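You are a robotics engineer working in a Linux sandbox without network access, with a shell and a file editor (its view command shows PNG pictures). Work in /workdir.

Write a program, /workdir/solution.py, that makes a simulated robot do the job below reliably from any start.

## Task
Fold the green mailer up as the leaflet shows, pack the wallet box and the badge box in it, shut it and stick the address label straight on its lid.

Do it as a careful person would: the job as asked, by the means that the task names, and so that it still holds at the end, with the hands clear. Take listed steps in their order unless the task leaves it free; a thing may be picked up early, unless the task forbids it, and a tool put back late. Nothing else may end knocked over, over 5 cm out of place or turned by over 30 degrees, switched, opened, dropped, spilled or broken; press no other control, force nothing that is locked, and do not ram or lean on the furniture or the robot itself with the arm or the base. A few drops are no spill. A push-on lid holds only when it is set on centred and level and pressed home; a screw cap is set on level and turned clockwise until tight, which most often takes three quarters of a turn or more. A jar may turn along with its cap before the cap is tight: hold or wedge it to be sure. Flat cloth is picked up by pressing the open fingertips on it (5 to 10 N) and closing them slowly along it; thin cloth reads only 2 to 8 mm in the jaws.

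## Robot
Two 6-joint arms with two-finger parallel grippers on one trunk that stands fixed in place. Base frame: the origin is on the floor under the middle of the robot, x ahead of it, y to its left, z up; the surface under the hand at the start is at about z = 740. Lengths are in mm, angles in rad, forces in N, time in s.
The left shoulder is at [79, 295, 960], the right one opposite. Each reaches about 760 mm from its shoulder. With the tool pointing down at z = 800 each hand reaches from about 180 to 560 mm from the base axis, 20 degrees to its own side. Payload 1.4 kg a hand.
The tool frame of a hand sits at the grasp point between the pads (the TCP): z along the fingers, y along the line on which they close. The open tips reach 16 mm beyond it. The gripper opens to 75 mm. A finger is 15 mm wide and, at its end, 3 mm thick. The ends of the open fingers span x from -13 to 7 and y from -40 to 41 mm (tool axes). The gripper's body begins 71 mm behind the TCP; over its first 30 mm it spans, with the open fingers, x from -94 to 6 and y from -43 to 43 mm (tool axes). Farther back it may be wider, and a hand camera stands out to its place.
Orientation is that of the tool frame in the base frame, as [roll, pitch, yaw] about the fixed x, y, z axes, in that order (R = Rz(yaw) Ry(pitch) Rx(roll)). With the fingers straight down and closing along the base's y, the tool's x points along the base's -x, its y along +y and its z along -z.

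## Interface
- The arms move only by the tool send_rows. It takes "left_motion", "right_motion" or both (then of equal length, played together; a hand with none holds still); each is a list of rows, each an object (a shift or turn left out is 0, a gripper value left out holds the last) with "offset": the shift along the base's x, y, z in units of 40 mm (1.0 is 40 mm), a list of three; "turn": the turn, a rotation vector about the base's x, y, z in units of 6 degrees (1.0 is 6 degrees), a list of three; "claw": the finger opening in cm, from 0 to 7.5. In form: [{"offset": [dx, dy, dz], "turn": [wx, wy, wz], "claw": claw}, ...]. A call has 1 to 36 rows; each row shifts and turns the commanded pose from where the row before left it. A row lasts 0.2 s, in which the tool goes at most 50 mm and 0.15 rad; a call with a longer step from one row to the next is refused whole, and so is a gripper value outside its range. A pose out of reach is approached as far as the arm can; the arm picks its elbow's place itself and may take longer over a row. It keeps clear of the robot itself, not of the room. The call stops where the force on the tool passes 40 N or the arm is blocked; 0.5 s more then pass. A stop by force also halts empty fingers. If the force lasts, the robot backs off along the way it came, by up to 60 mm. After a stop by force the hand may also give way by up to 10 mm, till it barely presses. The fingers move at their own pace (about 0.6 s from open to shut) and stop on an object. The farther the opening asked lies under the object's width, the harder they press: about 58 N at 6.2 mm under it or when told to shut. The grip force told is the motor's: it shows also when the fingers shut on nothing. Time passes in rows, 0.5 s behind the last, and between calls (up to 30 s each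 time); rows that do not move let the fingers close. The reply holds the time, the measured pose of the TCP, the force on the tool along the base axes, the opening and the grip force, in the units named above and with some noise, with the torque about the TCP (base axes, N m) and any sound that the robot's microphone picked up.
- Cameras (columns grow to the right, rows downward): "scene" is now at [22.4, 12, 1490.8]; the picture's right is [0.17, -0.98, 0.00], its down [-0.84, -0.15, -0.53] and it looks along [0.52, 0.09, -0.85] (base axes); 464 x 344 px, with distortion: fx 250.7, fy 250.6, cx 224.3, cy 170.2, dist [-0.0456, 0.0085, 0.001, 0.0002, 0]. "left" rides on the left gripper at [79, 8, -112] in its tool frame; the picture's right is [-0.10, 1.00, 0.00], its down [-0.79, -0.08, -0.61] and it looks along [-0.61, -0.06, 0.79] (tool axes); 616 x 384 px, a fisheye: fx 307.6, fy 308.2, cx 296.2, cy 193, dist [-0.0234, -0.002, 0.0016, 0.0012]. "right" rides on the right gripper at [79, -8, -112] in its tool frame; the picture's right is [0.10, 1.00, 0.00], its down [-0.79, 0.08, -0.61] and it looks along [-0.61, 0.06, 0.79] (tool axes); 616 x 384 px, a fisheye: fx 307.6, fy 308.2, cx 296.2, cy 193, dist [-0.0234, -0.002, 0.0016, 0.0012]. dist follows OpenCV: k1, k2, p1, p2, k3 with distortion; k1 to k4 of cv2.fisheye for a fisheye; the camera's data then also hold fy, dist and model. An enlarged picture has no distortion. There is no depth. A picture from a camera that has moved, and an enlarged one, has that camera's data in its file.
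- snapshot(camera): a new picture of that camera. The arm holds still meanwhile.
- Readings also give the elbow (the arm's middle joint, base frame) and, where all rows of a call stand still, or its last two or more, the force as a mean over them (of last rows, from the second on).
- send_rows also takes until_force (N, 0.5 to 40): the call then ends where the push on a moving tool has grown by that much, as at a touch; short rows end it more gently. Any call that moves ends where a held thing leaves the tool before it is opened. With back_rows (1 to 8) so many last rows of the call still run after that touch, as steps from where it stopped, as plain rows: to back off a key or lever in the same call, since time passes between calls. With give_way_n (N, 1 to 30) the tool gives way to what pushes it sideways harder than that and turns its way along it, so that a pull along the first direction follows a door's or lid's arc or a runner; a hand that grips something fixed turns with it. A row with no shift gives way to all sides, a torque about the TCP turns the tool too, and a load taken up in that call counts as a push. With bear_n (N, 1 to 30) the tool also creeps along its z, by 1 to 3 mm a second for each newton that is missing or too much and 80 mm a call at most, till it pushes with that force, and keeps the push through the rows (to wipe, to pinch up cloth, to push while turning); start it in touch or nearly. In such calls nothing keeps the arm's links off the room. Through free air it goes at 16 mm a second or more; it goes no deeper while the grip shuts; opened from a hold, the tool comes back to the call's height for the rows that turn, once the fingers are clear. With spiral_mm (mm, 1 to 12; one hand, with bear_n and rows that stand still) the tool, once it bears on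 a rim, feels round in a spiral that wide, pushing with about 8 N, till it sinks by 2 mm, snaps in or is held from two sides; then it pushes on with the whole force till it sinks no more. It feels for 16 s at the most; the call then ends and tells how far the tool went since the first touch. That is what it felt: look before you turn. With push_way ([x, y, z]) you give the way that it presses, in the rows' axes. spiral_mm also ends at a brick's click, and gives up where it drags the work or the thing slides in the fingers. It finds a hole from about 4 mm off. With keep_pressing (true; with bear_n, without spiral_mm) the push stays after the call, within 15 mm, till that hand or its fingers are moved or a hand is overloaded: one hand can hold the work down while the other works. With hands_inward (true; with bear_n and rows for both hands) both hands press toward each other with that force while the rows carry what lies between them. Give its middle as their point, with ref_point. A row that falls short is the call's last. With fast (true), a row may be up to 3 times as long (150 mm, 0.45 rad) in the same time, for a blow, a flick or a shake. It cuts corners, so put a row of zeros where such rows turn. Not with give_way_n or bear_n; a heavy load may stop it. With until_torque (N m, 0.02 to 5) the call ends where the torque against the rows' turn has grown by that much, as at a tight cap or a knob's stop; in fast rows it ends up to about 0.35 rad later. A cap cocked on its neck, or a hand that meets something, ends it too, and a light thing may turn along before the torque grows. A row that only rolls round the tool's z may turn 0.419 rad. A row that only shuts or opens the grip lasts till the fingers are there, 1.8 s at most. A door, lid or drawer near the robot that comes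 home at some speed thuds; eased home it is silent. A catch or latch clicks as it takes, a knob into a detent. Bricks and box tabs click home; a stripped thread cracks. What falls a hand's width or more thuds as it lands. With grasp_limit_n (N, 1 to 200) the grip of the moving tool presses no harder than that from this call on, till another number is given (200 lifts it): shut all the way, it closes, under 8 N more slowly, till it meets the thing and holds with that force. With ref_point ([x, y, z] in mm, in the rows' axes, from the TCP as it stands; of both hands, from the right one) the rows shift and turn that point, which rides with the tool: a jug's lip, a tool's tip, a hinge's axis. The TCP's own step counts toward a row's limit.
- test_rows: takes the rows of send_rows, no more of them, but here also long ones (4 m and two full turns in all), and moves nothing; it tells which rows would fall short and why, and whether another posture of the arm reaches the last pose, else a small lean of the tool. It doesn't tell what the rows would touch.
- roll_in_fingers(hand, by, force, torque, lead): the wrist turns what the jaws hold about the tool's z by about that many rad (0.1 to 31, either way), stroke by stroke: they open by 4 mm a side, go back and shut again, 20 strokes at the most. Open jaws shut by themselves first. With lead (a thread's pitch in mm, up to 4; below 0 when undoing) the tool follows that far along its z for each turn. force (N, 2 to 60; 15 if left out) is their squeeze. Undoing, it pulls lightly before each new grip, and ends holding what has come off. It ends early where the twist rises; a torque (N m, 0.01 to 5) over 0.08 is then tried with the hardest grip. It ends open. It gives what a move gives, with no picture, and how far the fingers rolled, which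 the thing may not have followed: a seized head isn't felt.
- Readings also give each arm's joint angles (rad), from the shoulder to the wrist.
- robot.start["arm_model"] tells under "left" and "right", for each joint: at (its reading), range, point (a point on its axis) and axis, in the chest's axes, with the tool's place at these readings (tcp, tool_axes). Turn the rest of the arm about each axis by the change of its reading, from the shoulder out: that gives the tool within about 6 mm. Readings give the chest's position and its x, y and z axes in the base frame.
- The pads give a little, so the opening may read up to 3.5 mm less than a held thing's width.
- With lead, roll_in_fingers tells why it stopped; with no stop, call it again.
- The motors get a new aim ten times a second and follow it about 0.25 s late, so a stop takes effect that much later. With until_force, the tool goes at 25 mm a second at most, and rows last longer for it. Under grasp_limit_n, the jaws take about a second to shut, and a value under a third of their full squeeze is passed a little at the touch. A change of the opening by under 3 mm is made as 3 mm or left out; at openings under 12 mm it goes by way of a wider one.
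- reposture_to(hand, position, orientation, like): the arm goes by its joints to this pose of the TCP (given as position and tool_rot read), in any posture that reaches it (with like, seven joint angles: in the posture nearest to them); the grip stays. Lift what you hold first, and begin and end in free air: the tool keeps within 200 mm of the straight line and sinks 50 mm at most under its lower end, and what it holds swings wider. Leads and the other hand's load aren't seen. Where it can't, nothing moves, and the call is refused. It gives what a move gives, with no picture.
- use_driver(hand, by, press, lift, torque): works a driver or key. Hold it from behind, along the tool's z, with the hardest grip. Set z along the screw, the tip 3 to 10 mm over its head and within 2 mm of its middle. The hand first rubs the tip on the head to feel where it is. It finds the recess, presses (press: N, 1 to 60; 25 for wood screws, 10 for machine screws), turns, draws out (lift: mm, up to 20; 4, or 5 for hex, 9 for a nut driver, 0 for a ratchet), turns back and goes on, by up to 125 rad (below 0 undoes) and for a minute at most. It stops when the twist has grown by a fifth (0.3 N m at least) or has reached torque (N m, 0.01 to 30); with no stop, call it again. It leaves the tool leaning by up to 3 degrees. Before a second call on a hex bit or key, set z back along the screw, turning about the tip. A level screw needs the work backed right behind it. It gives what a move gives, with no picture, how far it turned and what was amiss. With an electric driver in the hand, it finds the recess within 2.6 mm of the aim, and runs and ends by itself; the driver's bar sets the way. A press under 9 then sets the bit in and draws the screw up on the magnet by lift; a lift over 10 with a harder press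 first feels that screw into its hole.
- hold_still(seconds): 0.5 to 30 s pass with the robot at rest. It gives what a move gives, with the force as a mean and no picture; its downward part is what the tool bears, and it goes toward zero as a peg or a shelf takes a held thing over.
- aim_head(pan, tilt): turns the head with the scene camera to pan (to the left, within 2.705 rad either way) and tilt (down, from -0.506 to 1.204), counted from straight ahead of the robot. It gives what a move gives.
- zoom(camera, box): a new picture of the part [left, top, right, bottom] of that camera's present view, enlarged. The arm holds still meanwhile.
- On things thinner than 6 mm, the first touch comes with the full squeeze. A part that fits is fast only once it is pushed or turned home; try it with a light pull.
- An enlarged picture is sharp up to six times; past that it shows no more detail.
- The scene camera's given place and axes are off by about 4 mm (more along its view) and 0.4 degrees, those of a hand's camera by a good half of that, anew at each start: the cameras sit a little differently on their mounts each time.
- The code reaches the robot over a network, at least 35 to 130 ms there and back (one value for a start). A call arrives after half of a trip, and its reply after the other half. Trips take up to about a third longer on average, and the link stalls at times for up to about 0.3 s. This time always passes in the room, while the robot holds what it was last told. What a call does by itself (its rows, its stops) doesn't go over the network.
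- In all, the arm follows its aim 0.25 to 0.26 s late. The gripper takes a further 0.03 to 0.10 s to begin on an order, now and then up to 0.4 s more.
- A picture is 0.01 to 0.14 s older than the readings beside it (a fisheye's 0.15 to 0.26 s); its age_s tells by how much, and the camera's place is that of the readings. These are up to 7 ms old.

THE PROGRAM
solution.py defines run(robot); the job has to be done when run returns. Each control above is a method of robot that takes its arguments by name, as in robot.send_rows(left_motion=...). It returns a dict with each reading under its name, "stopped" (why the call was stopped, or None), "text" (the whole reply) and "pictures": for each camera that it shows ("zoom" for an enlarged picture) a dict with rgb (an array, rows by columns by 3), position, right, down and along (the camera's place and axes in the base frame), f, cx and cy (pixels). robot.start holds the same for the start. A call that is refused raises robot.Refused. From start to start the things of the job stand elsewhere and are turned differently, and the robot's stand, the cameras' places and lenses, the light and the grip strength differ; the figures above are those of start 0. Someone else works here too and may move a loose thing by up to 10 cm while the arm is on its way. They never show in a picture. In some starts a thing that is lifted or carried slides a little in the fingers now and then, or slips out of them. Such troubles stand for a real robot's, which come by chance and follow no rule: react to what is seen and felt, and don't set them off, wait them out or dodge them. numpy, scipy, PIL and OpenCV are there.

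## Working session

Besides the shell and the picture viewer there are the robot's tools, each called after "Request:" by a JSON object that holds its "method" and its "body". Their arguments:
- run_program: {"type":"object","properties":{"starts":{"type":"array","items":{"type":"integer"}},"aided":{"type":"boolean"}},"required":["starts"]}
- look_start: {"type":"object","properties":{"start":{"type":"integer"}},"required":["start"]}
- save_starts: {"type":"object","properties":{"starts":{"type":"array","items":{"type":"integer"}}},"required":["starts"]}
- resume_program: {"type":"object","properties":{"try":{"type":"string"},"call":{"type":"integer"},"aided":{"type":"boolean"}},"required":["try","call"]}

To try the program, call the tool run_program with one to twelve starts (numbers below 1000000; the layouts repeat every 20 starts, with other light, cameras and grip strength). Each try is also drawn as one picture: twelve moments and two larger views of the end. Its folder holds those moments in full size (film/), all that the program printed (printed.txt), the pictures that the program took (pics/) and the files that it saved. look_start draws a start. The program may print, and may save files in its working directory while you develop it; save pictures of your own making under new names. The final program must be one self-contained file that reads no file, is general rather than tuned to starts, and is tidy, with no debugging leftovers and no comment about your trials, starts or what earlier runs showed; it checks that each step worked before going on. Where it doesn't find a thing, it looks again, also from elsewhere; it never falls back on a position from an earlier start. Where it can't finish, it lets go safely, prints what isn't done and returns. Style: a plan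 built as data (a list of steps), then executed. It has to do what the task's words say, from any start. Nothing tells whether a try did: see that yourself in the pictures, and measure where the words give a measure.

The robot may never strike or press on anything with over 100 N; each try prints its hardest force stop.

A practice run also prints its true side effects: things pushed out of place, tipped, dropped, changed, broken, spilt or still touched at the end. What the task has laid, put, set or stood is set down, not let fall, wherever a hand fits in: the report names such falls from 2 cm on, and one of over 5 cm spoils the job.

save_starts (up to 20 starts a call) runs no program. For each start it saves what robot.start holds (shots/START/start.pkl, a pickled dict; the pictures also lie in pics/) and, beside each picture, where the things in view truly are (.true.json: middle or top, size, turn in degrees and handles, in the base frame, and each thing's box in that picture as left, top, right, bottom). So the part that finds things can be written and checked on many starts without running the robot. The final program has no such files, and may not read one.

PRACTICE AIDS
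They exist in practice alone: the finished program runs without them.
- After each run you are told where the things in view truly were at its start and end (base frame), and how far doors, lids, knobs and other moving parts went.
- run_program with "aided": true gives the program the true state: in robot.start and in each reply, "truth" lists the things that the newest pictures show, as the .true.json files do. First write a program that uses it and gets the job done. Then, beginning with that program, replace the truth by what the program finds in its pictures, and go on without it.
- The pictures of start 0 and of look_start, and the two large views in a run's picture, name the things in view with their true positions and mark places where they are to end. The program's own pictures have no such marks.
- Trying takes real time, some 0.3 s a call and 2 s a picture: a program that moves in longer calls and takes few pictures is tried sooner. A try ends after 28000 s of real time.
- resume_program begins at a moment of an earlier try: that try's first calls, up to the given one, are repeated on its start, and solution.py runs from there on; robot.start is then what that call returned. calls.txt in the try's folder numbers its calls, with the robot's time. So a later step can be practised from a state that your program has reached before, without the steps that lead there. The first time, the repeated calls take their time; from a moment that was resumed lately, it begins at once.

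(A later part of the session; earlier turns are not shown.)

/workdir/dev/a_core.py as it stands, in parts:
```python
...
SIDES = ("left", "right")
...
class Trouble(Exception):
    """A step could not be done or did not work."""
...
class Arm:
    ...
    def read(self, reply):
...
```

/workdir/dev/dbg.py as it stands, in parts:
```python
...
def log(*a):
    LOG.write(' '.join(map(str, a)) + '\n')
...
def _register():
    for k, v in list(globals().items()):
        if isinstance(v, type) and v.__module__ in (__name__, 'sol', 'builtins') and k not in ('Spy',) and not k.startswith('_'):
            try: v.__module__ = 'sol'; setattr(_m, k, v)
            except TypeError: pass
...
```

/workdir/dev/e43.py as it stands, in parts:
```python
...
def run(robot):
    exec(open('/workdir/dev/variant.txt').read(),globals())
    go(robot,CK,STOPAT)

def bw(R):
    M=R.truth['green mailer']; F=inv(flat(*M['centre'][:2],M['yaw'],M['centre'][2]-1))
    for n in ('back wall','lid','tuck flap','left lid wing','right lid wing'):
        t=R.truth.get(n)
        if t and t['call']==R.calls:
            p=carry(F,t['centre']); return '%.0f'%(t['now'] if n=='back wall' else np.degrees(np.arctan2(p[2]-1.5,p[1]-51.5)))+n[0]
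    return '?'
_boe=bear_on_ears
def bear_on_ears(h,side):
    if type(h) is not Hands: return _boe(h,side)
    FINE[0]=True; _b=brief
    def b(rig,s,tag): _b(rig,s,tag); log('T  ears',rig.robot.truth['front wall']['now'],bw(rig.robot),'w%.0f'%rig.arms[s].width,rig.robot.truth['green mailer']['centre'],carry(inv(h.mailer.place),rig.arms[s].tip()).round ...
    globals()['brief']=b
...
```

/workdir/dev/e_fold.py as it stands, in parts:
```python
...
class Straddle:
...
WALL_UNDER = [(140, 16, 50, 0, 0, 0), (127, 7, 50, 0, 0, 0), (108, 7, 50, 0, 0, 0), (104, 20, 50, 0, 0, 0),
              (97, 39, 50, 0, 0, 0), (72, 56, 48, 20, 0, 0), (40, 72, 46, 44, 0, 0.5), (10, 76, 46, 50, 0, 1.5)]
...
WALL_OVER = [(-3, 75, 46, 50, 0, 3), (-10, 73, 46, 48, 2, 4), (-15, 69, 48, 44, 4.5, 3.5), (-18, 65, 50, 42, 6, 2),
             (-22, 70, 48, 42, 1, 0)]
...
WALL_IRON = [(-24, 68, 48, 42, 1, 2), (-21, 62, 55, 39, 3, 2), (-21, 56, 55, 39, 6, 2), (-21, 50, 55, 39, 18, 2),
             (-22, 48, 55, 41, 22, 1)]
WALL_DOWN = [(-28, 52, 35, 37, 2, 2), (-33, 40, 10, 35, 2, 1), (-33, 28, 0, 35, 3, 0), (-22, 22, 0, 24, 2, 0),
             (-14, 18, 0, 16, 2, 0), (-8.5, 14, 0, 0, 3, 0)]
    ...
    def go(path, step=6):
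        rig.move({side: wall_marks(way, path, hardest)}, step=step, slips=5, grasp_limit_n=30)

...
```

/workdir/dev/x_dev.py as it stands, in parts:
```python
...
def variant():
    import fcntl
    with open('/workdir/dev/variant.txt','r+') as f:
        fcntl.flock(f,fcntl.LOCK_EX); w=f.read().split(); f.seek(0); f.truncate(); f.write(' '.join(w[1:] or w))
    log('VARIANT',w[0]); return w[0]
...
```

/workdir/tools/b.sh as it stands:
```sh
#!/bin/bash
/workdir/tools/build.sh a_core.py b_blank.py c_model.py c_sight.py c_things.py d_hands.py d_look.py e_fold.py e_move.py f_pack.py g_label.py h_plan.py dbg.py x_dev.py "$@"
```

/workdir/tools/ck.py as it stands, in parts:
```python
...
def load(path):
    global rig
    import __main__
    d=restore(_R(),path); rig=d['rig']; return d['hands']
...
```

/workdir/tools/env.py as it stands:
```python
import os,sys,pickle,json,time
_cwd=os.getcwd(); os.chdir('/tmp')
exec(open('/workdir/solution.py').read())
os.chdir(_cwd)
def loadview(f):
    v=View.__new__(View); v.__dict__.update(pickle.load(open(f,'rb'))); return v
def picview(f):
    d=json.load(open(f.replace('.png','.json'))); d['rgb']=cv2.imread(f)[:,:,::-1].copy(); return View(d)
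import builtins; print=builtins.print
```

```bash
cd /workdir; python3 - <<'E'
s=open('dev/e43.py').read()
s=s.replace('''    exec(open('/workdir/dev/variant.txt').read(),globals())
    go(robot,CK,STOPAT)
''','''    exec(open('/workdir/dev/variant.txt').read(),globals())
    _register()
    def far(p):
        rig=pickle.load(open('/workdir/runs/'+p+'.pkl','rb'))['rig']
        return sum(np.linalg.norm(rig.arms[s].reading[:3,3]-robot.start[s+'_position']) for s in SIDES)
    ck=min(CKS,key=far); log('CK',ck,far(ck)); stop,LEFT[0]=CKS[ck][:2]
    if len(CKS[ck])>2: exec(CKS[ck][2],globals())
    go(robot,ck,stop)
LEFT=[99]
_att=attempt
def attempt(h,step):
    LEFT[0]-=1
    if LEFT[0]<0: raise Trouble('ENOUGH')
    return _att(h,step)
''')
open('dev/e44.py','w').write(s)
E
cat > dev/variant.txt <<'E'
CKS={'100_start212/266':('crease the right',1),'100_start210/300':('crease the right',1),'100_start202/354':('crease the right',1),'100_start205/354':('pack',1),'099_start100/314':('crease the right',1),
'100_start206/375':('label',10),'100_start215/380':('label',10),'100_start218/426':('label',10),'100_start211/364':('label',10),'100_start214/396':('label',10),'100_start216/380':('label',10)}
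CUTS=[WALL_UNDER[-1],WALL_OVER[1],WALL_OVER[3],WALL_IRON[1],WALL_DOWN[-1]]
E
tools/b.sh e44.py; cat tools/ck.py; cat tools/dry2.py
```

```text
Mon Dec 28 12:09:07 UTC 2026
# offline look at a checkpoint: python3 tools/ck.py RUN_startK/NNN 'code'
import sys
_a=sys.argv[1:]; sys.argv=[0,'']
exec(open('/workdir/tools/dry2.py').read())
class _R:
    start=st; calls=0; Refused=Exception
def load(path):
    global rig
    import __main__
    d=restore(_R(),path); rig=d['rig']; return d['hands']
h=load(_a[0]); exec(_a[1])
# rehearsals without a robot: python3 tools/dry2.py 'code'
exec(open('/workdir/tools/env.py').read())
st=pickle.load(open(f'/workdir/shots/14/start.pkl','rb'))
class R:
    start=st; calls=0
rig=Rig(R()); rig.scene=None
def H(x,y,yaw=-90,ang={},things={}):
    h=Hands(rig,Mailer(flat(x,y,yaw),ang)); h.latched={n for s in SIDES if ang.get(s+' outer wall',0)>80 for n in squared(s)}; h.near=190; h.left=600; h.things=dict(things)
    for s,a in rig.arms.items(): a.aim=h.home(s); a.width=0; a.wanted=np.zeros(3)
    return h
def why(side,tool,width,solids,touched=(),other=None):
    a=rig.arms[side]; q,room=a.solve(tool); p=balls(a,tool,width); out=[(room/0.2,'J%d'%(np.minimum(q-a.limits[:,0],a.limits[:,1]-q).argmin()+1))]
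    for so in [TOP,*ROBOT,*solids]:
        c=WANTED>1.5; c[:FINGERS]&=so.name not in touched; c[-2:]&=so.name!='robot'
        g=np.where(c,(so.distance(p)-RADII)/(30 if so.name=='robot' else WANTED+1e-9),9); out.append((g.min(),f'{so.name}#{g.argmin()-FINGERS}'))
    if other is not None: out.append((((cdist(other[:,:3],p[COARSE])-other[:,3:]-SHY[COARSE]).min()-8)/16,'other'))
    z=tool[:3,2]
    return f'lean{np.degrees(np.arccos(-z[2])):.0f} az{np.degrees(np.arctan2(-z[0],z[1])):.0f} '+' '.join(f'{n}:{v:.2f}' for v,n in sorted(out)[:2])
RATE=[False]; VERB=[False]
_rate=Hands.rate
def rate(h,side,paths,widths,shapes=None,touched=(),other=None):
    sc=_rate(h,side,paths,widths,shapes,touched,other)
    if RATE[0]:
        b=sc.argmax(); print('  rate',side,b,round(sc[b],2))
        for i,w in enumerate(np.broadcast_to(widths,paths.shape[1])): print('    ',why(side,paths[b,i],w,h.solids(shapes and shapes[i]),touched,other))
    return sc
Hands.rate=rate
_nd=Hands.need
def nd(h,s,w):
    if VERB[0]: print('   need',w,round(float(s),2))
    _nd(h,s,w)
Hands.need=nd
import builtins; print=builtins.print
STEPS={s.what:s for g in make_plan() for s in g}
EARS=[f"{s} {e} ear" for s in SIDES for e in ('front','back')]
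def closed_(s): return dict.fromkeys(side_walls(s)+['front wall','back wall',f'{s} front ear',f'{s} back ear'],89)
AFTER={'crease the front wall':{'front wall':23},'crease the left wing':{'left wing':21},'stand the back wall up':{'back wall':77,'left wing':10},
 'stand the front wall up':{'front wall':82,'left front ear':10},**{f'fold the {e} in':{e:77} for e in EARS},
 **{f'crease the {s} inner wall':{f'{s} inner wall':16} for s in SIDES},**{f'close the {s} side':closed_(s) for s in SIDES},
 'fold the flap':{'flap':87},'fold the left wing':{'left wing':87},'fold the right wing':{'right wing':87},'lower the lid':{'lid':73,'flap':100},'press the lid home':{'lid':90,'flap':89}}
def state(what):
    ang={}; floor=CARD
    for w in STEPS:
        if w==what: break
        ang|=AFTER.get(w,{}); floor+=18*w.startswith('pack')
    return ang,(WALL if ang.get('lid',0)>80 else floor)
def room(what,x,y,yaw,things={},extra={},label=None):
    ang,fl=state(what); h=H(x,y,yaw,ang|extra,things); h.floor=fl; h.label=label
    return Rehearsal(h,h.mailer.place).room_for(*STEPS[what].act)
def chart(what,xs=(300,335,370,405,440),ys=(-30,15,60),yaws=(-105,-90,-75),**k):
    t=time.time(); print(what)
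    for y in ys: print(f' y{y:4d} ',' | '.join(' '.join(f'{max(-9,min(9,int(10*room(what,x,y,yaw,**k)))):2d}' for x in xs) for yaw in yaws))
    print(f'   {(time.time()-t)/len(xs)/len(ys)/len(yaws):.1f}s each')
LAY=[l.split() for l in """433 -249 -88 420 78 -69 583 266 429 450
452 -255 -61 314 115 -77 412 325 558 371
243 -499 -51 255 -146 -81 357 123 496 209
512 -269 -122 290 157 -114 346 336 511 352
368 -330 -119 284 62 -70 232 290 345 283
329 -351 -79 334 62 -57 323 293 627 306
499 -291 -106 367 -3 -54 578 182 296 269
529 -138 -94 311 195 -82 584 301 470 484
551 -137 -67 450 162 -56 477 414 601 297
446 -307 -52 286 32 -118 440 195 556 253
536 -343 -79 395 98 -80 462 361 577 192
551 -385 -122 314 54 -83 418 272 516 305
628 -310 -73 448 3 -117 444 290 615 301
316 -344 -80 303 -37 -111 372 220 234 401
511 -311 -75 406 57 -88 450 349 563 351
389 -404 -69 342 -30 -109 243 250 469 300
406 -373 -111 437 49 -114 462 264 647 156
489 -280 -124 338 -30 -52 487 214 380 363
407 -346 -126 297 59 -92 376 331 503 321
399 -271 -119 259 60 -118 283 255 442 365""".split('\n')]
LAY=np.array(LAY,float)
def feeder(n):
    L=flat(*LAY[n,:3],815); return L,block('feeder',L@pose((0,40,-75)),np.add(FEEDER,(14,14,0)))
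exec(sys.argv[1])
```

```bash
cd /workdir; python3 - <<'E'
s=open('tools/dry2.py').read()
s=s.replace("'fold the flap':{'flap':87}","'fold the flap':{'flap':70}").replace("'lower the lid':{'lid':73,'flap':100}","'bend the lid down':{'lid':52},'tuck the flap in':{'lid':73,'flap':100}")
open('tools/dry2.py','w').write(s)
E
python3 tools/dry2.py "
for w in ('close the left side','close the right side','fold the flap','bend the lid down','tuck the flap in','press the lid home'):
    chart(w,xs=(370,410),ys=(10,),yaws=(-105,-90,-75))
" 2>&1 | tail -30
```

```text
close the left side
 y  10  -6 -7 |  4  7 | -3 -3
   3.7s each
close the right side
 y  10  -3 -3 |  2  5 |  0  0
   0.3s each
fold the flap
 y  10   9  4 |  9  9 |  5  5
   0.1s each
bend the lid down
 y  10   9  9 |  9  9 |  9  9
   0.2s each
tuck the flap in
 y  10   9  9 |  9  9 |  9  9
   0.2s each
press the lid home
 y  10   9  9 |  9  9 |  9  9
   0.0s each
```

Request:
{"method": "resume_program", "body": {"try": "100_start212", "call": 266, "aided": true}}

```text
start 212: the program ran to its end; ended at 1224 s after 99 calls; force stops 0; side effects: none; picture: runs/101_start212/film.png
truly, at the start (base frame, mm): green mailer middle [448.0, 3.0, 741.0], turned -117.0 degrees; wallet box middle [444.0, 290.0, 749.0], turned -51.0 degrees; green mailer inside top [451.0, 1.0, 743.0], turned -117.0 degrees; badge box middle [615.0, 301.0, 748.0], turned -106.0 degrees; address label middle [628.0, -310.0, 815.0], turned -73.0 degrees; green mailer left front ear middle [422.0, 130.0, 741.0], turned to -0.0 degrees (shut 90.0, open 0.0); green mailer front wall middle [376.0, 39.0, 741.0], turned to 0.0 degrees (shut 90.0, open 0.0); green mailer left outer wall middle [498.0, 104.0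, 741.0], turned to -0.0 degrees (shut 90.0, open 0.0); green mailer left wall top middle [513.0, 133.0, 741.0], turned to -0.0 degrees (shut 90.0, open 0.0); green mailer left inner wall middle [527.0, 162.0, 741.0], turned to -0.0 degrees (shut 90.0, open 0.0); green mailer right front ear middle [331.0, -53.0, 741.0], turned to -0.0 degrees (shut 90.0, open 0.0); green mailer left back ear middle [565.0, 59.0, 741.0], turned to 0.0 degrees (shut 90.0, open 0.0); green mailer back wall middle [521.0, -33.0, 741.0], turned to -0.0 degrees (shut 90.0, open 0.0); green mailer right outer wall middle [397.0, -98.0, 741.0], turned to -0.0 degrees (shut 90.0, open 0.0); green mailer right wall top middle [383.0, -128.0, 741.0], turned to -0.0 degrees (shut 90.0, open 0.0); green mailer left lid wing middle [633.0, 15.0, 741.0], turned to 0.0 degrees (shut 90.0, open 0.0)
truly, at the end (base frame, mm): green mailer middle [415.0, 10.0, 741.0], turned -88.0 degrees; wallet box middle [449.0, 395.0, 749.0], turned -51.0 degrees; green mailer inside top [419.0, 10.0, 743.0], turned -88.0 degrees; badge box middle [523.0, 450.0, 748.0], turned -106.0 degrees; address label middle [628.0, -310.0, 815.0], turned -73.0 degrees; green mailer left wall top middle [412.0, 132.0, 791.0], turned to 30.4 degrees (shut 90.0, open 0.0); green mailer right inner wall middle [421.0, -167.0, 743.0], turned to 0.5 degrees (shut 90.0, open 0.0); green mailer left inner wall middle [412.0, 106.0, 806.0], turned to 73.2 degrees (shut 90.0, open 0.0); green mailer right wall top middle [420.0, -135.0, 742.0], turned to 0.1 degrees (shut 90.0, open 0.0); green mailer left outer wall middle [412.0, 112.0, 764.0], turned to 50.5 degrees (shut 90.0, open 0.0); green mailer left lid wing middle [484.0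, 106.0, 849.0], turned to -0.6 degrees (shut 90.0, open 0.0); green mailer left front ear middle [378.0, 94.0, 773.0], turned to 77.6 degrees (shut 90.0, open 0.0); green mailer right front ear middle [383.0, -76.0, 773.0], turned to 75.6 degrees (shut 90.0, open 0.0); green mailer right outer wall middle [419.0, -103.0, 742.0], turned to 0.9 degrees (shut 90.0, open 0.0); green mailer left back ear middle [447.0, 96.0, 773.0], turned to 78.3 degrees (shut 90.0, open 0.0); green mailer right lid wing middle [489.0, -81.0, 849.0], turned to 0.0 degrees (shut 90.0, open 0.0)
truly, parts that move: green mailer left front ear turns from 90 (shut) to 0 (open) degrees: -0 at the start, -26.5 to 127.8 on the way, 77.6 at the end; green mailer front wall turns from 90 (shut) to 0 (open) degrees: 0 at the start, 0 to 133.2 on the way, 79.2 at the end; green mailer left outer wall turns from 90 (shut) to 0 (open) degrees: -0 at the start, -2.1 to 93.5 on the way, 50.5 at the end; green mailer left wall top turns from 90 (shut) to 0 (open) degrees: -0 at the start, -5.3 to 53.9 on the way, 30.4 at the end; green mailer left inner wall turns from 90 (shut) to 0 (open) degrees: -0 at the start, -0.8 to 127.3 on the way, 73.2 at the end; green mailer right front ear turns from 90 (shut) to 0 (open) degrees: -0 at the start, -14.3 to 130.3 on the way, 75.6 at the end; green mailer left back ear turns from 90 (shut) to 0 (open) degrees: 0 at the start, -4.3 to 132.6 on the way, 78.3 at the end; green mailer back wall turns from 90 (shut) to 0 (open) degrees: -0 at the start, -0.1 to 88.3 on the way, 80 at the end
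STOPPED ENOUGH
```

Request:
{"method": "resume_program", "body": {"try": "100_start210", "call": 300, "aided": true}}

```text
start 210: the program ran to its end; ended at 1247 s after 96 calls; force stops 1, the hardest at 40 N; side effects: none; picture: runs/102_start210/film.png
truly, at the start (base frame, mm): green mailer middle [395.0, 98.0, 741.0], turned -80.0 degrees; wallet box middle [462.0, 361.0, 749.0], turned -114.0 degrees; green mailer inside top [399.0, 99.0, 743.0], turned -80.0 degrees; badge box middle [577.0, 192.0, 751.0], turned 124.0 degrees; address label middle [536.0, -343.0, 815.0], turned -79.0 degrees; green mailer right front ear middle [334.0, -16.0, 742.0], turned to -0.0 degrees (shut 90.0, open 0.0); green mailer right inner wall middle [425.0, -77.0, 742.0], turned to -0.0 degrees (shut 90.0, open 0.0); green mailer right wall top middle [420.0, -45.0, 742.0], turned to -0.0 degrees (shut 90.0, open 0.0); green mailer right outer wall middle [414.0, -13.0, 742.0], turned to -0.0 degrees (shut 90.0, open 0.0); green mailer front wall middle [315.0, 84.0, 742.0], turned to -0.0 degrees (shut 90.0, open 0.0); green mailer left front ear middle [299.0, 186.0, 741.0], turned to -0.0 degrees (shut 90.0, open 0.0); green mailer right back ear middle [491.0, 11.0, 741.0], turned to 0.0 degrees (shut 90.0, open 0.0); green mailer left outer wall middle [375.0, 210.0, 741.0], turned to 0.0 degrees (shut 90.0, open 0.0); green mailer left wall top middle [370.0, 242.0, 741.0], turned to -0.0 degrees (shut 90.0, open 0.0); green mailer left inner wall middle [364.0, 274.0, 741.0], turned to -0.0 degrees (shut 90.0, open 0.0); green mailer left back ear middle [455.0, 213.0, 741.0], turned to 0.0 degrees (shut 90.0, open 0.0)
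truly, at the end (base frame, mm): green mailer middle [405.0, -39.0, 741.0], turned -82.0 degrees; wallet box middle [464.0, 394.0, 749.0], turned -114.0 degrees; green mailer inside top [409.0, -38.0, 743.0], turned -82.0 degrees; badge box middle [318.0, 398.0, 748.0], turned 145.0 degrees; address label middle [536.0, -343.0, 815.0], turned -79.0 degrees; green mailer right inner wall middle [428.0, -215.0, 743.0], turned to 0.4 degrees (shut 90.0, open 0.0); green mailer right wall top middle [424.0, -183.0, 742.0], turned to 0.4 degrees (shut 90.0, open 0.0); label feeder middle [575.0, -335.0, 777.0], turned -79.0 degrees; green mailer right front ear middle [383.0, -132.0, 771.0], turned to 63.4 degrees (shut 90.0, open 0.0); green mailer right outer wall middle [420.0, -151.0, 742.0], turned to 0.7 degrees (shut 90.0, open 0.0); green mailer left inner wall middle [386.0, 102.0, 782.0], turned to 84.2 degrees (shut 90.0, open 0.0); hanger bar middle [475.0, -746.0, 746.0], turned 180.0 degrees; green mailer left wall top middle [386.0, 105.0, 753.0], turned to 6.2 degrees (shut 90.0, open 0.0); green mailer right back ear middle [461.0, -122.0, 775.0], turned to 63.3 degrees (shut 90.0, open 0.0); green mailer right lid wing middle [513.0, -119.0, 841.0], turned to 0.0 degrees (shut 90.0, open 0.0)
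truly, parts that move: green mailer right front ear turns from 90 (shut) to 0 (open) degrees: -0 at the start, -26.8 to 133.7 on the way, 63.4 at the end; green mailer right inner wall turns from 90 (shut) to 0 (open) degrees: -0 at the start, -0 to 1.7 on the way, 0.4 at the end; green mailer right wall top turns from 90 (shut) to 0 (open) degrees: -0 at the start, -0.5 to 1.2 on the way, 0.4 at the end; green mailer right outer wall turns from 90 (shut) to 0 (open) degrees: -0 at the start, -2.3 to 0.9 on the way, 0.7 at the end; green mailer front wall turns from 90 (shut) to 0 (open) degrees: -0 at the start, -0 to 142.5 on the way, 85 at the end; green mailer left front ear turns from 90 (shut) to 0 (open) degrees: -0 at the start, -30.5 to 131.7 on the way, 77.6 at the end; green mailer right back ear turns from 90 (shut) to 0 (open) degrees: 0 at the start, -2.6 to 133.7 on the way, 63.3 at the end; green mailer left outer wall turns from 90 (shut) to 0 (open) degrees: 0 at the start, -3.2 to 81.8 on the way, 10 at the end
Trying to close the left side: a move was stopped in row 9 (left hand): the force on the tool passed its limit at 40 N (the readings are from after th
STOPPED ENOUGH
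```

Request:
{"method": "resume_program", "body": {"try": "100_start202", "call": 354, "aided": true}}

```text
start 202: the program ran to its end; ended at 1449 s after 96 calls; force stops 0; side effects: none; picture: runs/103_start202/film.png
truly, at the start (base frame, mm): green mailer middle [255.0, -146.0, 741.0], turned -81.0 degrees; wallet box middle [357.0, 123.0, 749.0], turned 59.0 degrees; green mailer inside top [259.0, -146.0, 743.0], turned -81.0 degrees; badge box middle [496.0, 209.0, 748.0], turned -73.0 degrees; address label middle [243.0, -499.0, 815.0], turned -51.0 degrees; green mailer right outer wall middle [273.0, -258.0, 741.0], turned to -0.0 degrees (shut 90.0, open 0.0); green mailer right back ear middle [350.0, -234.0, 741.0], turned to 0.0 degrees (shut 90.0, open 0.0); green mailer right wall top middle [278.0, -290.0, 741.0], turned to -0.0 degrees (shut 90.0, open 0.0); green mailer right inner wall middle [283.0, -322.0, 741.0], turned to -0.0 degrees (shut 90.0, open 0.0); green mailer right front ear middle [193.0, -260.0, 741.0], turned to -0.0 degrees (shut 90.0, open 0.0); green mailer back wall middle [335.0, -133.0, 741.0], turned to -0.0 degrees (shut 90.0, open 0.0); green mailer right lid wing middle [428.0, -212.0, 741.0], turned to 0.0 degrees (shut 90.0, open 0.0); green mailer front wall middle [175.0, -159.0, 741.0], turned to 0.0 degrees (shut 90.0, open 0.0); green mailer lid middle [413.0, -120.0, 741.0], turned to -0.0 degrees (shut 90.0, open 0.0); label feeder middle [274.0, -473.0, 777.0], turned -51.0 degrees; green mailer left back ear middle [317.0, -32.0, 741.0], turned to 0.0 degrees (shut 90.0, open 0.0)
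truly, at the end (base frame, mm): green mailer middle [413.0, -13.0, 741.0], turned -94.0 degrees; wallet box middle [370.0, 391.0, 749.0], turned 59.0 degrees; green mailer inside top [417.0, -14.0, 743.0], turned -94.0 degrees; badge box middle [504.0, 392.0, 748.0], turned -72.0 degrees; address label middle [243.0, -499.0, 815.0], turned -51.0 degrees; label feeder middle [274.0, -473.0, 777.0], turned -51.0 degrees; green mailer right inner wall middle [401.0, -191.0, 743.0], turned to 0.2 degrees (shut 90.0, open 0.0); green mailer right wall top middle [403.0, -159.0, 742.0], turned to 0.2 degrees (shut 90.0, open 0.0); green mailer left wall top middle [420.0, 108.0, 790.0], turned to 36.8 degrees (shut 90.0, open 0.0); green mailer right front ear middle [372.0, -101.0, 771.0], turned to 61.9 degrees (shut 90.0, open 0.0); green mailer right outer wall middle [405.0, -126.0, 742.0], turned to 0.7 degrees (shut 90.0, open 0.0); green mailer right lid wing middle [483.0, -111.0, 848.0], turned to 0.0 degrees (shut 90.0, open 0.0); green mailer left inner wall middle [419.0, 80.0, 801.0], turned to 78.2 degrees (shut 90.0, open 0.0); green mailer left outer wall middle [419.0, 89.0, 764.0], turned to 50.1 degrees (shut 90.0, open 0.0); green mailer left front ear middle [386.0, 72.0, 772.0], turned to 81.2 degrees (shut 90.0, open 0.0); green mailer right back ear middle [445.0, -105.0, 773.0], turned to 64.1 degrees (shut 90.0, open 0.0)
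truly, parts that move: green mailer right outer wall turns from 90 (shut) to 0 (open) degrees: -0 at the start, -4.8 to 5.6 on the way, 0.7 at the end; green mailer right back ear turns from 90 (shut) to 0 (open) degrees: 0 at the start, 0 to 135.1 on the way, 64.1 at the end; green mailer right wall top turns from 90 (shut) to 0 (open) degrees: -0 at the start, -0.3 to 1.8 on the way, 0.2 at the end; green mailer right inner wall turns from 90 (shut) to 0 (open) degrees: -0 at the start, -0 to 2.7 on the way, 0.2 at the end; green mailer right front ear turns from 90 (shut) to 0 (open) degrees: -0 at the start, -30 to 130.8 on the way, 61.9 at the end; green mailer back wall turns from 90 (shut) to 0 (open) degrees: -0 at the start, -0 to 92.1 on the way, 77.2 at the end; green mailer right lid wing turns from 90 (shut) to 0 (open) degrees: 0 at the start, 0 to 0 on the way, 0 at the end; green mailer front wall turns from 90 (shut) to 0 (open) degrees: 0 at the start, 0 to 140.9 on the way, 84 at the end
STOPPED ENOUGH
```

Request:
{"method": "resume_program", "body": {"try": "100_start205", "call": 354, "aided": true}}

```text
start 205: the program ran to its end; ended at 1447 s after 42 calls; force stops 0; side effects: none; picture: runs/104_start205/film.png
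truly, at the start (base frame, mm): green mailer middle [334.0, 62.0, 741.0], turned -57.0 degrees; wallet box middle [323.0, 293.0, 749.0], turned 141.0 degrees; green mailer inside top [338.0, 64.0, 743.0], turned -57.0 degrees; badge box middle [627.0, 306.0, 748.0], turned -71.0 degrees; address label middle [329.0, -351.0, 815.0], turned -79.0 degrees; green mailer left back ear middle [346.0, 191.0, 741.0], turned to 0.0 degrees (shut 90.0, open 0.0); green mailer left outer wall middle [274.0, 158.0, 741.0], turned to -0.0 degrees (shut 90.0, open 0.0); green mailer left wall top middle [256.0, 185.0, 741.0], turned to -0.0 degrees (shut 90.0, open 0.0); green mailer left lid wing middle [420.0, 227.0, 741.0], turned to 0.0 degrees (shut 90.0, open 0.0); green mailer left inner wall middle [239.0, 212.0, 741.0], turned to -0.0 degrees (shut 90.0, open 0.0); green mailer back wall middle [403.0, 106.0, 741.0], turned to -0.0 degrees (shut 90.0, open 0.0); green mailer right front ear middle [322.0, -67.0, 741.0], turned to -0.0 degrees (shut 90.0, open 0.0); green mailer front wall middle [266.0, 19.0, 741.0], turned to 0.0 degrees (shut 90.0, open 0.0); green mailer lid middle [470.0, 149.0, 741.0], turned to -0.0 degrees (shut 90.0, open 0.0); green mailer left front ear middle [212.0, 106.0, 741.0], turned to -0.0 degrees (shut 90.0, open 0.0); green mailer right outer wall middle [395.0, -33.0, 741.0], turned to -0.0 degrees (shut 90.0, open 0.0)
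truly, at the end (base frame, mm): green mailer middle [397.0, 116.0, 741.0], turned -73.0 degrees; wallet box middle [322.0, 394.0, 749.0], turned 141.0 degrees; green mailer inside top [400.0, 117.0, 743.0], turned -73.0 degrees; badge box middle [504.0, 395.0, 748.0], turned -70.0 degrees; address label middle [329.0, -351.0, 815.0], turned -79.0 degrees; label feeder middle [369.0, -343.0, 777.0], turned -79.0 degrees; green mailer left lid wing middle [419.0, 221.0, 851.0], turned to -4.9 degrees (shut 90.0, open 0.0); green mailer left wall top middle [373.0, 193.0, 800.0], turned to 94.3 degrees (shut 90.0, open 0.0); green mailer left outer wall middle [372.0, 196.0, 771.0], turned to 89.6 degrees (shut 90.0, open 0.0); green mailer left front ear middle [345.0, 184.0, 769.0], turned to 89.4 degrees (shut 90.0, open 0.0); green mailer left inner wall middle [374.0, 189.0, 771.0], turned to 85.0 degrees (shut 90.0, open 0.0); green mailer left back ear middle [401.0, 201.0, 769.0], turned to 89.4 degrees (shut 90.0, open 0.0); green mailer tuck flap middle [445.0, 131.0, 926.0], turned to 0.1 degrees (shut 90.0, open 0.0); green mailer lid middle [445.0, 131.0, 850.0], turned to -0.1 degrees (shut 90.0, open 0.0); green mailer front wall middle [348.0, 101.0, 771.0], turned to 90.2 degrees (shut 90.0, open 0.0); hanger bar middle [425.0, -746.0, 746.0], turned 180.0 degrees
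truly, parts that move: green mailer left back ear turns from 90 (shut) to 0 (open) degrees: 0 at the start, -7 to 134.2 on the way, 89.4 at the end; green mailer left outer wall turns from 90 (shut) to 0 (open) degrees: -0 at the start, -0.1 to 94.1 on the way, 89.6 at the end; green mailer left wall top turns from 90 (shut) to 0 (open) degrees: -0 at the start, -0.3 to 95.1 on the way, 94.3 at the end; green mailer left lid wing turns from 90 (shut) to 0 (open) degrees: 0 at the start, -30 to 53.9 on the way, -4.9 at the end; green mailer left inner wall turns from 90 (shut) to 0 (open) degrees: -0 at the start, -0.3 to 103.6 on the way, 85 at the end; green mailer back wall turns from 90 (shut) to 0 (open) degrees: -0 at the start, -0 to 91.3 on the way, 90.4 at the end; green mailer right front ear turns from 90 (shut) to 0 (open) degrees: -0 at the start, -5.9 to 144.1 on the way, 86.5 at the end; green mailer front wall turns from 90 (shut) to 0 (open) degrees: 0 at the start, 0 to 139 on the way, 90.2 at the end
STOPPED ENOUGH
```

Request:
{"method": "resume_program", "body": {"try": "100_start206", "call": 375, "aided": true}}

```text
start 206: the program ran to its end; ended at 1996 s after 177 calls; force stops 0; side effects: none; picture: runs/105_start206/film.png
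truly, at the start (base frame, mm): green mailer middle [367.0, -3.0, 741.0], turned -54.0 degrees; wallet box middle [578.0, 182.0, 751.0], turned -16.0 degrees; green mailer inside top [370.0, -1.0, 743.0], turned -54.0 degrees; badge box middle [296.0, 269.0, 748.0], turned -9.0 degrees; address label middle [499.0, -291.0, 815.0], turned -106.0 degrees; green mailer right front ear middle [363.0, -133.0, 741.0], turned to -0.0 degrees (shut 90.0, open 0.0); green mailer front wall middle [302.0, -50.0, 741.0], turned to 0.0 degrees (shut 90.0, open 0.0); green mailer right outer wall middle [434.0, -94.0, 741.0], turned to -0.0 degrees (shut 90.0, open 0.0); green mailer right wall top middle [453.0, -121.0, 742.0], turned to -0.0 degrees (shut 90.0, open 0.0); green mailer left inner wall middle [263.0, 141.0, 742.0], turned to -0.0 degrees (shut 90.0, open 0.0); green mailer right inner wall middle [472.0, -147.0, 741.0], turned to -0.0 degrees (shut 90.0, open 0.0); green mailer left wall top middle [282.0, 115.0, 742.0], turned to -0.0 degrees (shut 90.0, open 0.0); green mailer left outer wall middle [301.0, 88.0, 741.0], turned to 0.0 degrees (shut 90.0, open 0.0); green mailer left back ear middle [371.0, 127.0, 741.0], turned to 0.0 degrees (shut 90.0, open 0.0); green mailer left front ear middle [243.0, 33.0, 741.0], turned to -0.0 degrees (shut 90.0, open 0.0); green mailer right back ear middle [492.0, -39.0, 742.0], turned to -0.0 degrees (shut 90.0, open 0.0)
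truly, at the end (base frame, mm): address label middle [499.0, -291.0, 815.0], turned -106.0 degrees; label feeder middle [538.0, -302.0, 777.0], turned -106.0 degrees; hanger bar middle [425.0, -796.0, 746.0], turned 180.0 degrees; green mailer left wall top middle [461.0, 87.0, 800.0], turned to 92.8 degrees (shut 90.0, open 0.0)
truly, parts that move: green mailer right front ear turns from 90 (shut) to 0 (open) degrees: -0 at the start, -29.9 to 150.2 on the way, 89.4 at the end; green mailer front wall turns from 90 (shut) to 0 (open) degrees: 0 at the start, 0 to 140.1 on the way, 89.2 at the end; green mailer right outer wall turns from 90 (shut) to 0 (open) degrees: -0 at the start, -0.3 to 90.4 on the way, 89.6 at the end; green mailer right wall top turns from 90 (shut) to 0 (open) degrees: -0 at the start, -2.1 to 95.2 on the way, 94.7 at the end; green mailer left inner wall turns from 90 (shut) to 0 (open) degrees: -0 at the start, -0.9 to 107.2 on the way, 86.5 at the end; green mailer right inner wall turns from 90 (shut) to 0 (open) degrees: -0 at the start, -0 to 100.5 on the way, 84.6 at the end; green mailer left wall top turns from 90 (shut) to 0 (open) degrees: -0 at the start, -0.4 to 97.8 on the way, 92.8 at the end; green mailer left outer wall turns from 90 (shut) to 0 (open) degrees: 0 at the start, -1.5 to 93.4 on the way, 89.5 at the end
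STOPPED STOP
```

Request:
{"method": "resume_program", "body": {"try": "100_start215", "call": 380, "aided": true}}

```text
start 215: the program ran to its end; ended at 1901 s after 165 calls; force stops 0; side effects: none; picture: runs/106_start215/film.png
truly, at the start (base frame, mm): green mailer middle [342.0, -30.0, 741.0], turned -109.0 degrees; wallet box middle [243.0, 250.0, 749.0], turned -151.0 degrees; green mailer inside top [346.0, -32.0, 743.0], turned -109.0 degrees; badge box middle [469.0, 300.0, 748.0], turned 67.0 degrees; address label middle [389.0, -404.0, 815.0], turned -69.0 degrees; green mailer right outer wall middle [306.0, -137.0, 741.0], turned to -0.0 degrees (shut 90.0, open 0.0); green mailer right wall top middle [296.0, -169.0, 741.0], turned to -0.0 degrees (shut 90.0, open 0.0); green mailer right inner wall middle [285.0, -199.0, 741.0], turned to -0.0 degrees (shut 90.0, open 0.0); green mailer right front ear middle [234.0, -102.0, 741.0], turned to -0.0 degrees (shut 90.0, open 0.0); green mailer right back ear middle [385.0, -153.0, 741.0], turned to 0.0 degrees (shut 90.0, open 0.0); green mailer left front ear middle [300.0, 92.0, 741.0], turned to -0.0 degrees (shut 90.0, open 0.0); green mailer left inner wall middle [399.0, 138.0, 741.0], turned to -0.0 degrees (shut 90.0, open 0.0); green mailer left wall top middle [389.0, 108.0, 741.0], turned to -0.0 degrees (shut 90.0, open 0.0); green mailer left outer wall middle [378.0, 77.0, 741.0], turned to -0.0 degrees (shut 90.0, open 0.0); green mailer front wall middle [266.0, -5.0, 741.0], turned to 0.0 degrees (shut 90.0, open 0.0); green mailer back wall middle [419.0, -56.0, 741.0], turned to -0.0 degrees (shut 90.0, open 0.0)
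truly, at the end (base frame, mm): green mailer middle [368.0, 34.0, 741.0], turned -74.0 degrees; address label middle [389.0, -404.0, 815.0], turned -69.0 degrees; label feeder middle [427.0, -390.0, 777.0], turned -69.0 degrees; green mailer left wall top middle [346.0, 111.0, 800.0], turned to 93.8 degrees (shut 90.0, open 0.0); green mailer left outer wall middle [345.0, 114.0, 771.0], turned to 89.5 degrees (shut 90.0, open 0.0); green mailer left inner wall middle [347.0, 107.0, 771.0], turned to 85.5 degrees (shut 90.0, open 0.0); green mailer left lid wing middle [349.0, 103.0, 777.0], turned to 89.8 degrees (shut 90.0, open 0.0); hanger bar middle [375.0, -796.0, 746.0], turned 180.0 degrees
truly, parts that move: green mailer right outer wall turns from 90 (shut) to 0 (open) degrees: -0 at the start, -0.4 to 90.4 on the way, 89.6 at the end; green mailer right wall top turns from 90 (shut) to 0 (open) degrees: -0 at the start, -2.2 to 98.3 on the way, 94.5 at the end; green mailer right inner wall turns from 90 (shut) to 0 (open) degrees: -0 at the start, -0 to 102.5 on the way, 84.8 at the end; green mailer right front ear turns from 90 (shut) to 0 (open) degrees: -0 at the start, -30.4 to 145.3 on the way, 89.4 at the end; green mailer right back ear turns from 90 (shut) to 0 (open) degrees: 0 at the start, -6.5 to 147.7 on the way, 89.5 at the end; green mailer left front ear turns from 90 (shut) to 0 (open) degrees: -0 at the start, -14.1 to 129.3 on the way, 89.4 at the end; green mailer left inner wall turns from 90 (shut) to 0 (open) degrees: -0 at the start, -0.3 to 109.9 on the way, 85.5 at the end; green mailer left wall top turns from 90 (shut) to 0 (open) degrees: -0 at the start, -0.5 to 94.9 on the way, 93.8 at the end
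STOPPED STOP
```

Request:
{"method": "resume_program", "body": {"try": "100_start218", "call": 426, "aided": true}}

```text
start 218: the program ran to its end; ended at 2147 s after 196 calls; force stops 1, the hardest at 40 N; side effects: none; picture: runs/107_start218/film.png
truly, at the start (base frame, mm): green mailer middle [297.0, 59.0, 741.0], turned -92.0 degrees; wallet box middle [376.0, 331.0, 749.0], turned 87.0 degrees; green mailer inside top [301.0, 59.0, 743.0], turned -92.0 degrees; badge box middle [504.0, 321.0, 748.0], turned 59.0 degrees; address label middle [407.0, -346.0, 815.0], turned -126.0 degrees; green mailer right outer wall middle [293.0, -54.0, 741.0], turned to -0.0 degrees (shut 90.0, open 0.0); green mailer right wall top middle [292.0, -87.0, 741.0], turned to -0.0 degrees (shut 90.0, open 0.0); green mailer right front ear middle [214.0, -41.0, 741.0], turned to -0.0 degrees (shut 90.0, open 0.0); green mailer right inner wall middle [291.0, -119.0, 741.0], turned to -0.0 degrees (shut 90.0, open 0.0); green mailer right back ear middle [373.0, -46.0, 741.0], turned to 0.0 degrees (shut 90.0, open 0.0); green mailer front wall middle [216.0, 62.0, 741.0], turned to 0.0 degrees (shut 90.0, open 0.0); green mailer back wall middle [378.0, 57.0, 741.0], turned to -0.0 degrees (shut 90.0, open 0.0); green mailer right lid wing middle [454.0, -39.0, 741.0], turned to 0.0 degrees (shut 90.0, open 0.0); green mailer lid middle [457.0, 54.0, 741.0], turned to -0.0 degrees (shut 90.0, open 0.0); green mailer left front ear middle [220.0, 164.0, 741.0], turned to -0.0 degrees (shut 90.0, open 0.0); green mailer left outer wall middle [300.0, 172.0, 741.0], turned to -0.0 degrees (shut 90.0, open 0.0)
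truly, at the end (base frame, mm): address label middle [407.0, -346.0, 815.0], turned -126.0 degrees; label feeder middle [439.0, -370.0, 777.0], turned -126.0 degrees; green mailer left wall top middle [389.0, 184.0, 800.0], turned to 93.5 degrees (shut 90.0, open 0.0); green mailer left outer wall middle [389.0, 187.0, 771.0], turned to 89.5 degrees (shut 90.0, open 0.0); green mailer left inner wall middle [390.0, 180.0, 771.0], turned to 85.8 degrees (shut 90.0, open 0.0); green mailer left lid wing middle [392.0, 176.0, 777.0], turned to 89.0 degrees (shut 90.0, open 0.0); hanger bar middle [375.0, -746.0, 746.0], turned 180.0 degrees; green mailer lid middle [405.0, 105.0, 798.0], turned to 91.5 degrees (shut 90.0, open 0.0); green mailer front wall middle [354.0, 95.0, 771.0], turned to 89.2 degrees (shut 90.0, open 0.0); green mailer tuck flap middle [356.0, 96.0, 770.0], turned to 88.1 degrees (shut 90.0, open 0.0); green mailer back wall middle [454.0, 114.0, 771.0], turned to 91.2 degrees (shut 90.0, open 0.0)
truly, parts that move: green mailer right outer wall turns from 90 (shut) to 0 (open) degrees: -0 at the start, -4.3 to 90.4 on the way, 89.6 at the end; green mailer right wall top turns from 90 (shut) to 0 (open) degrees: -0 at the start, -0.6 to 95 on the way, 94.6 at the end; green mailer right front ear turns from 90 (shut) to 0 (open) degrees: -0 at the start, -20.4 to 149 on the way, 89.4 at the end; green mailer right inner wall turns from 90 (shut) to 0 (open) degrees: -0 at the start, -0 to 102.6 on the way, 84.7 at the end; green mailer right back ear turns from 90 (shut) to 0 (open) degrees: 0 at the start, -3.9 to 145.6 on the way, 89.5 at the end; green mailer front wall turns from 90 (shut) to 0 (open) degrees: 0 at the start, 0 to 141.3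 on the way, 89.2 at the end; green mailer back wall turns from 90 (shut) to 0 (open) degrees: -0 at the start, -0 to 91.3 on the way, 91.2 at the end; green mailer right lid wing turns from 90 (shut) to 0 (open) degrees: 0 at the start, -0.5 to 151.8 on the way, 90.4 at the end
STOPPED STOP
```

Request:
{"method": "resume_program", "body": {"try": "100_start211", "call": 364, "aided": true}}

```text
start 211: the program ran to its end; ended at 1842 s after 146 calls; force stops 0; side effects: none; picture: runs/108_start211/film.png
truly, at the start (base frame, mm): green mailer middle [314.0, 54.0, 741.0], turned -83.0 degrees; wallet box middle [419.0, 272.0, 749.0], turned 104.0 degrees; green mailer inside top [318.0, 55.0, 743.0], turned -83.0 degrees; badge box middle [516.0, 305.0, 748.0], turned -37.0 degrees; address label middle [551.0, -385.0, 815.0], turned -122.0 degrees; green mailer right wall top middle [332.0, -91.0, 741.0], turned to -0.0 degrees (shut 90.0, open 0.0); green mailer right outer wall middle [328.0, -58.0, 741.0], turned to -0.0 degrees (shut 90.0, open 0.0); green mailer right inner wall middle [336.0, -122.0, 741.0], turned to -0.0 degrees (shut 90.0, open 0.0); green mailer left back ear middle [381.0, 166.0, 741.0], turned to 0.0 degrees (shut 90.0, open 0.0); green mailer right front ear middle [248.0, -57.0, 741.0], turned to -0.0 degrees (shut 90.0, open 0.0); green mailer left inner wall middle [292.0, 231.0, 741.0], turned to -0.0 degrees (shut 90.0, open 0.0); green mailer left wall top middle [296.0, 199.0, 741.0], turned to -0.0 degrees (shut 90.0, open 0.0); green mailer left outer wall middle [300.0, 166.0, 741.0], turned to -0.0 degrees (shut 90.0, open 0.0); green mailer right back ear middle [406.0, -38.0, 741.0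], turned to 0.0 degrees (shut 90.0, open 0.0); green mailer left lid wing middle [462.0, 167.0, 741.0], turned to 0.0 degrees (shut 90.0, open 0.0); green mailer front wall middle [234.0, 44.0, 741.0], turned to 0.0 degrees (shut 90.0, open 0.0)
truly, at the end (base frame, mm): address label middle [551.0, -385.0, 815.0], turned -122.0 degrees; label feeder middle [585.0, -406.0, 777.0], turned -122.0 degrees; green mailer left wall top middle [400.0, 79.0, 800.0], turned to 93.5 degrees (shut 90.0, open 0.0); green mailer right wall top middle [394.0, -82.0, 800.0], turned to 94.7 degrees (shut 90.0, open 0.0); green mailer left outer wall middle [400.0, 82.0, 771.0], turned to 89.5 degrees (shut 90.0, open 0.0); green mailer right outer wall middle [394.0, -85.0, 771.0], turned to 89.6 degrees (shut 90.0, open 0.0)
truly, parts that move: green mailer right wall top turns from 90 (shut) to 0 (open) degrees: -0 at the start, -0.7 to 98 on the way, 94.7 at the end; green mailer right outer wall turns from 90 (shut) to 0 (open) degrees: -0 at the start, -2.6 to 90.4 on the way, 89.6 at the end; green mailer right inner wall turns from 90 (shut) to 0 (open) degrees: -0 at the start, -0.8 to 98.4 on the way, 84.6 at the end; green mailer left back ear turns from 90 (shut) to 0 (open) degrees: 0 at the start, -4.6 to 130.4 on the way, 89.5 at the end; green mailer right front ear turns from 90 (shut) to 0 (open) degrees: -0 at the start, -20.2 to 141 on the way, 89.4 at the end; green mailer left inner wall turns from 90 (shut) to 0 (open) degrees: -0 at the start, -0.3 to 107 on the way, 85.8 at the end; green mailer left wall top turns from 90 (shut) to 0 (open) degrees: -0 at the start, -0.5 to 95.2 on the way, 93.5 at the end; green mailer left outer wall turns from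 90 (shut) to 0 (open) degrees: -0 at the start, -0.7 to 94.3 on the way, 89.5 at the end
STOPPED STOP
```

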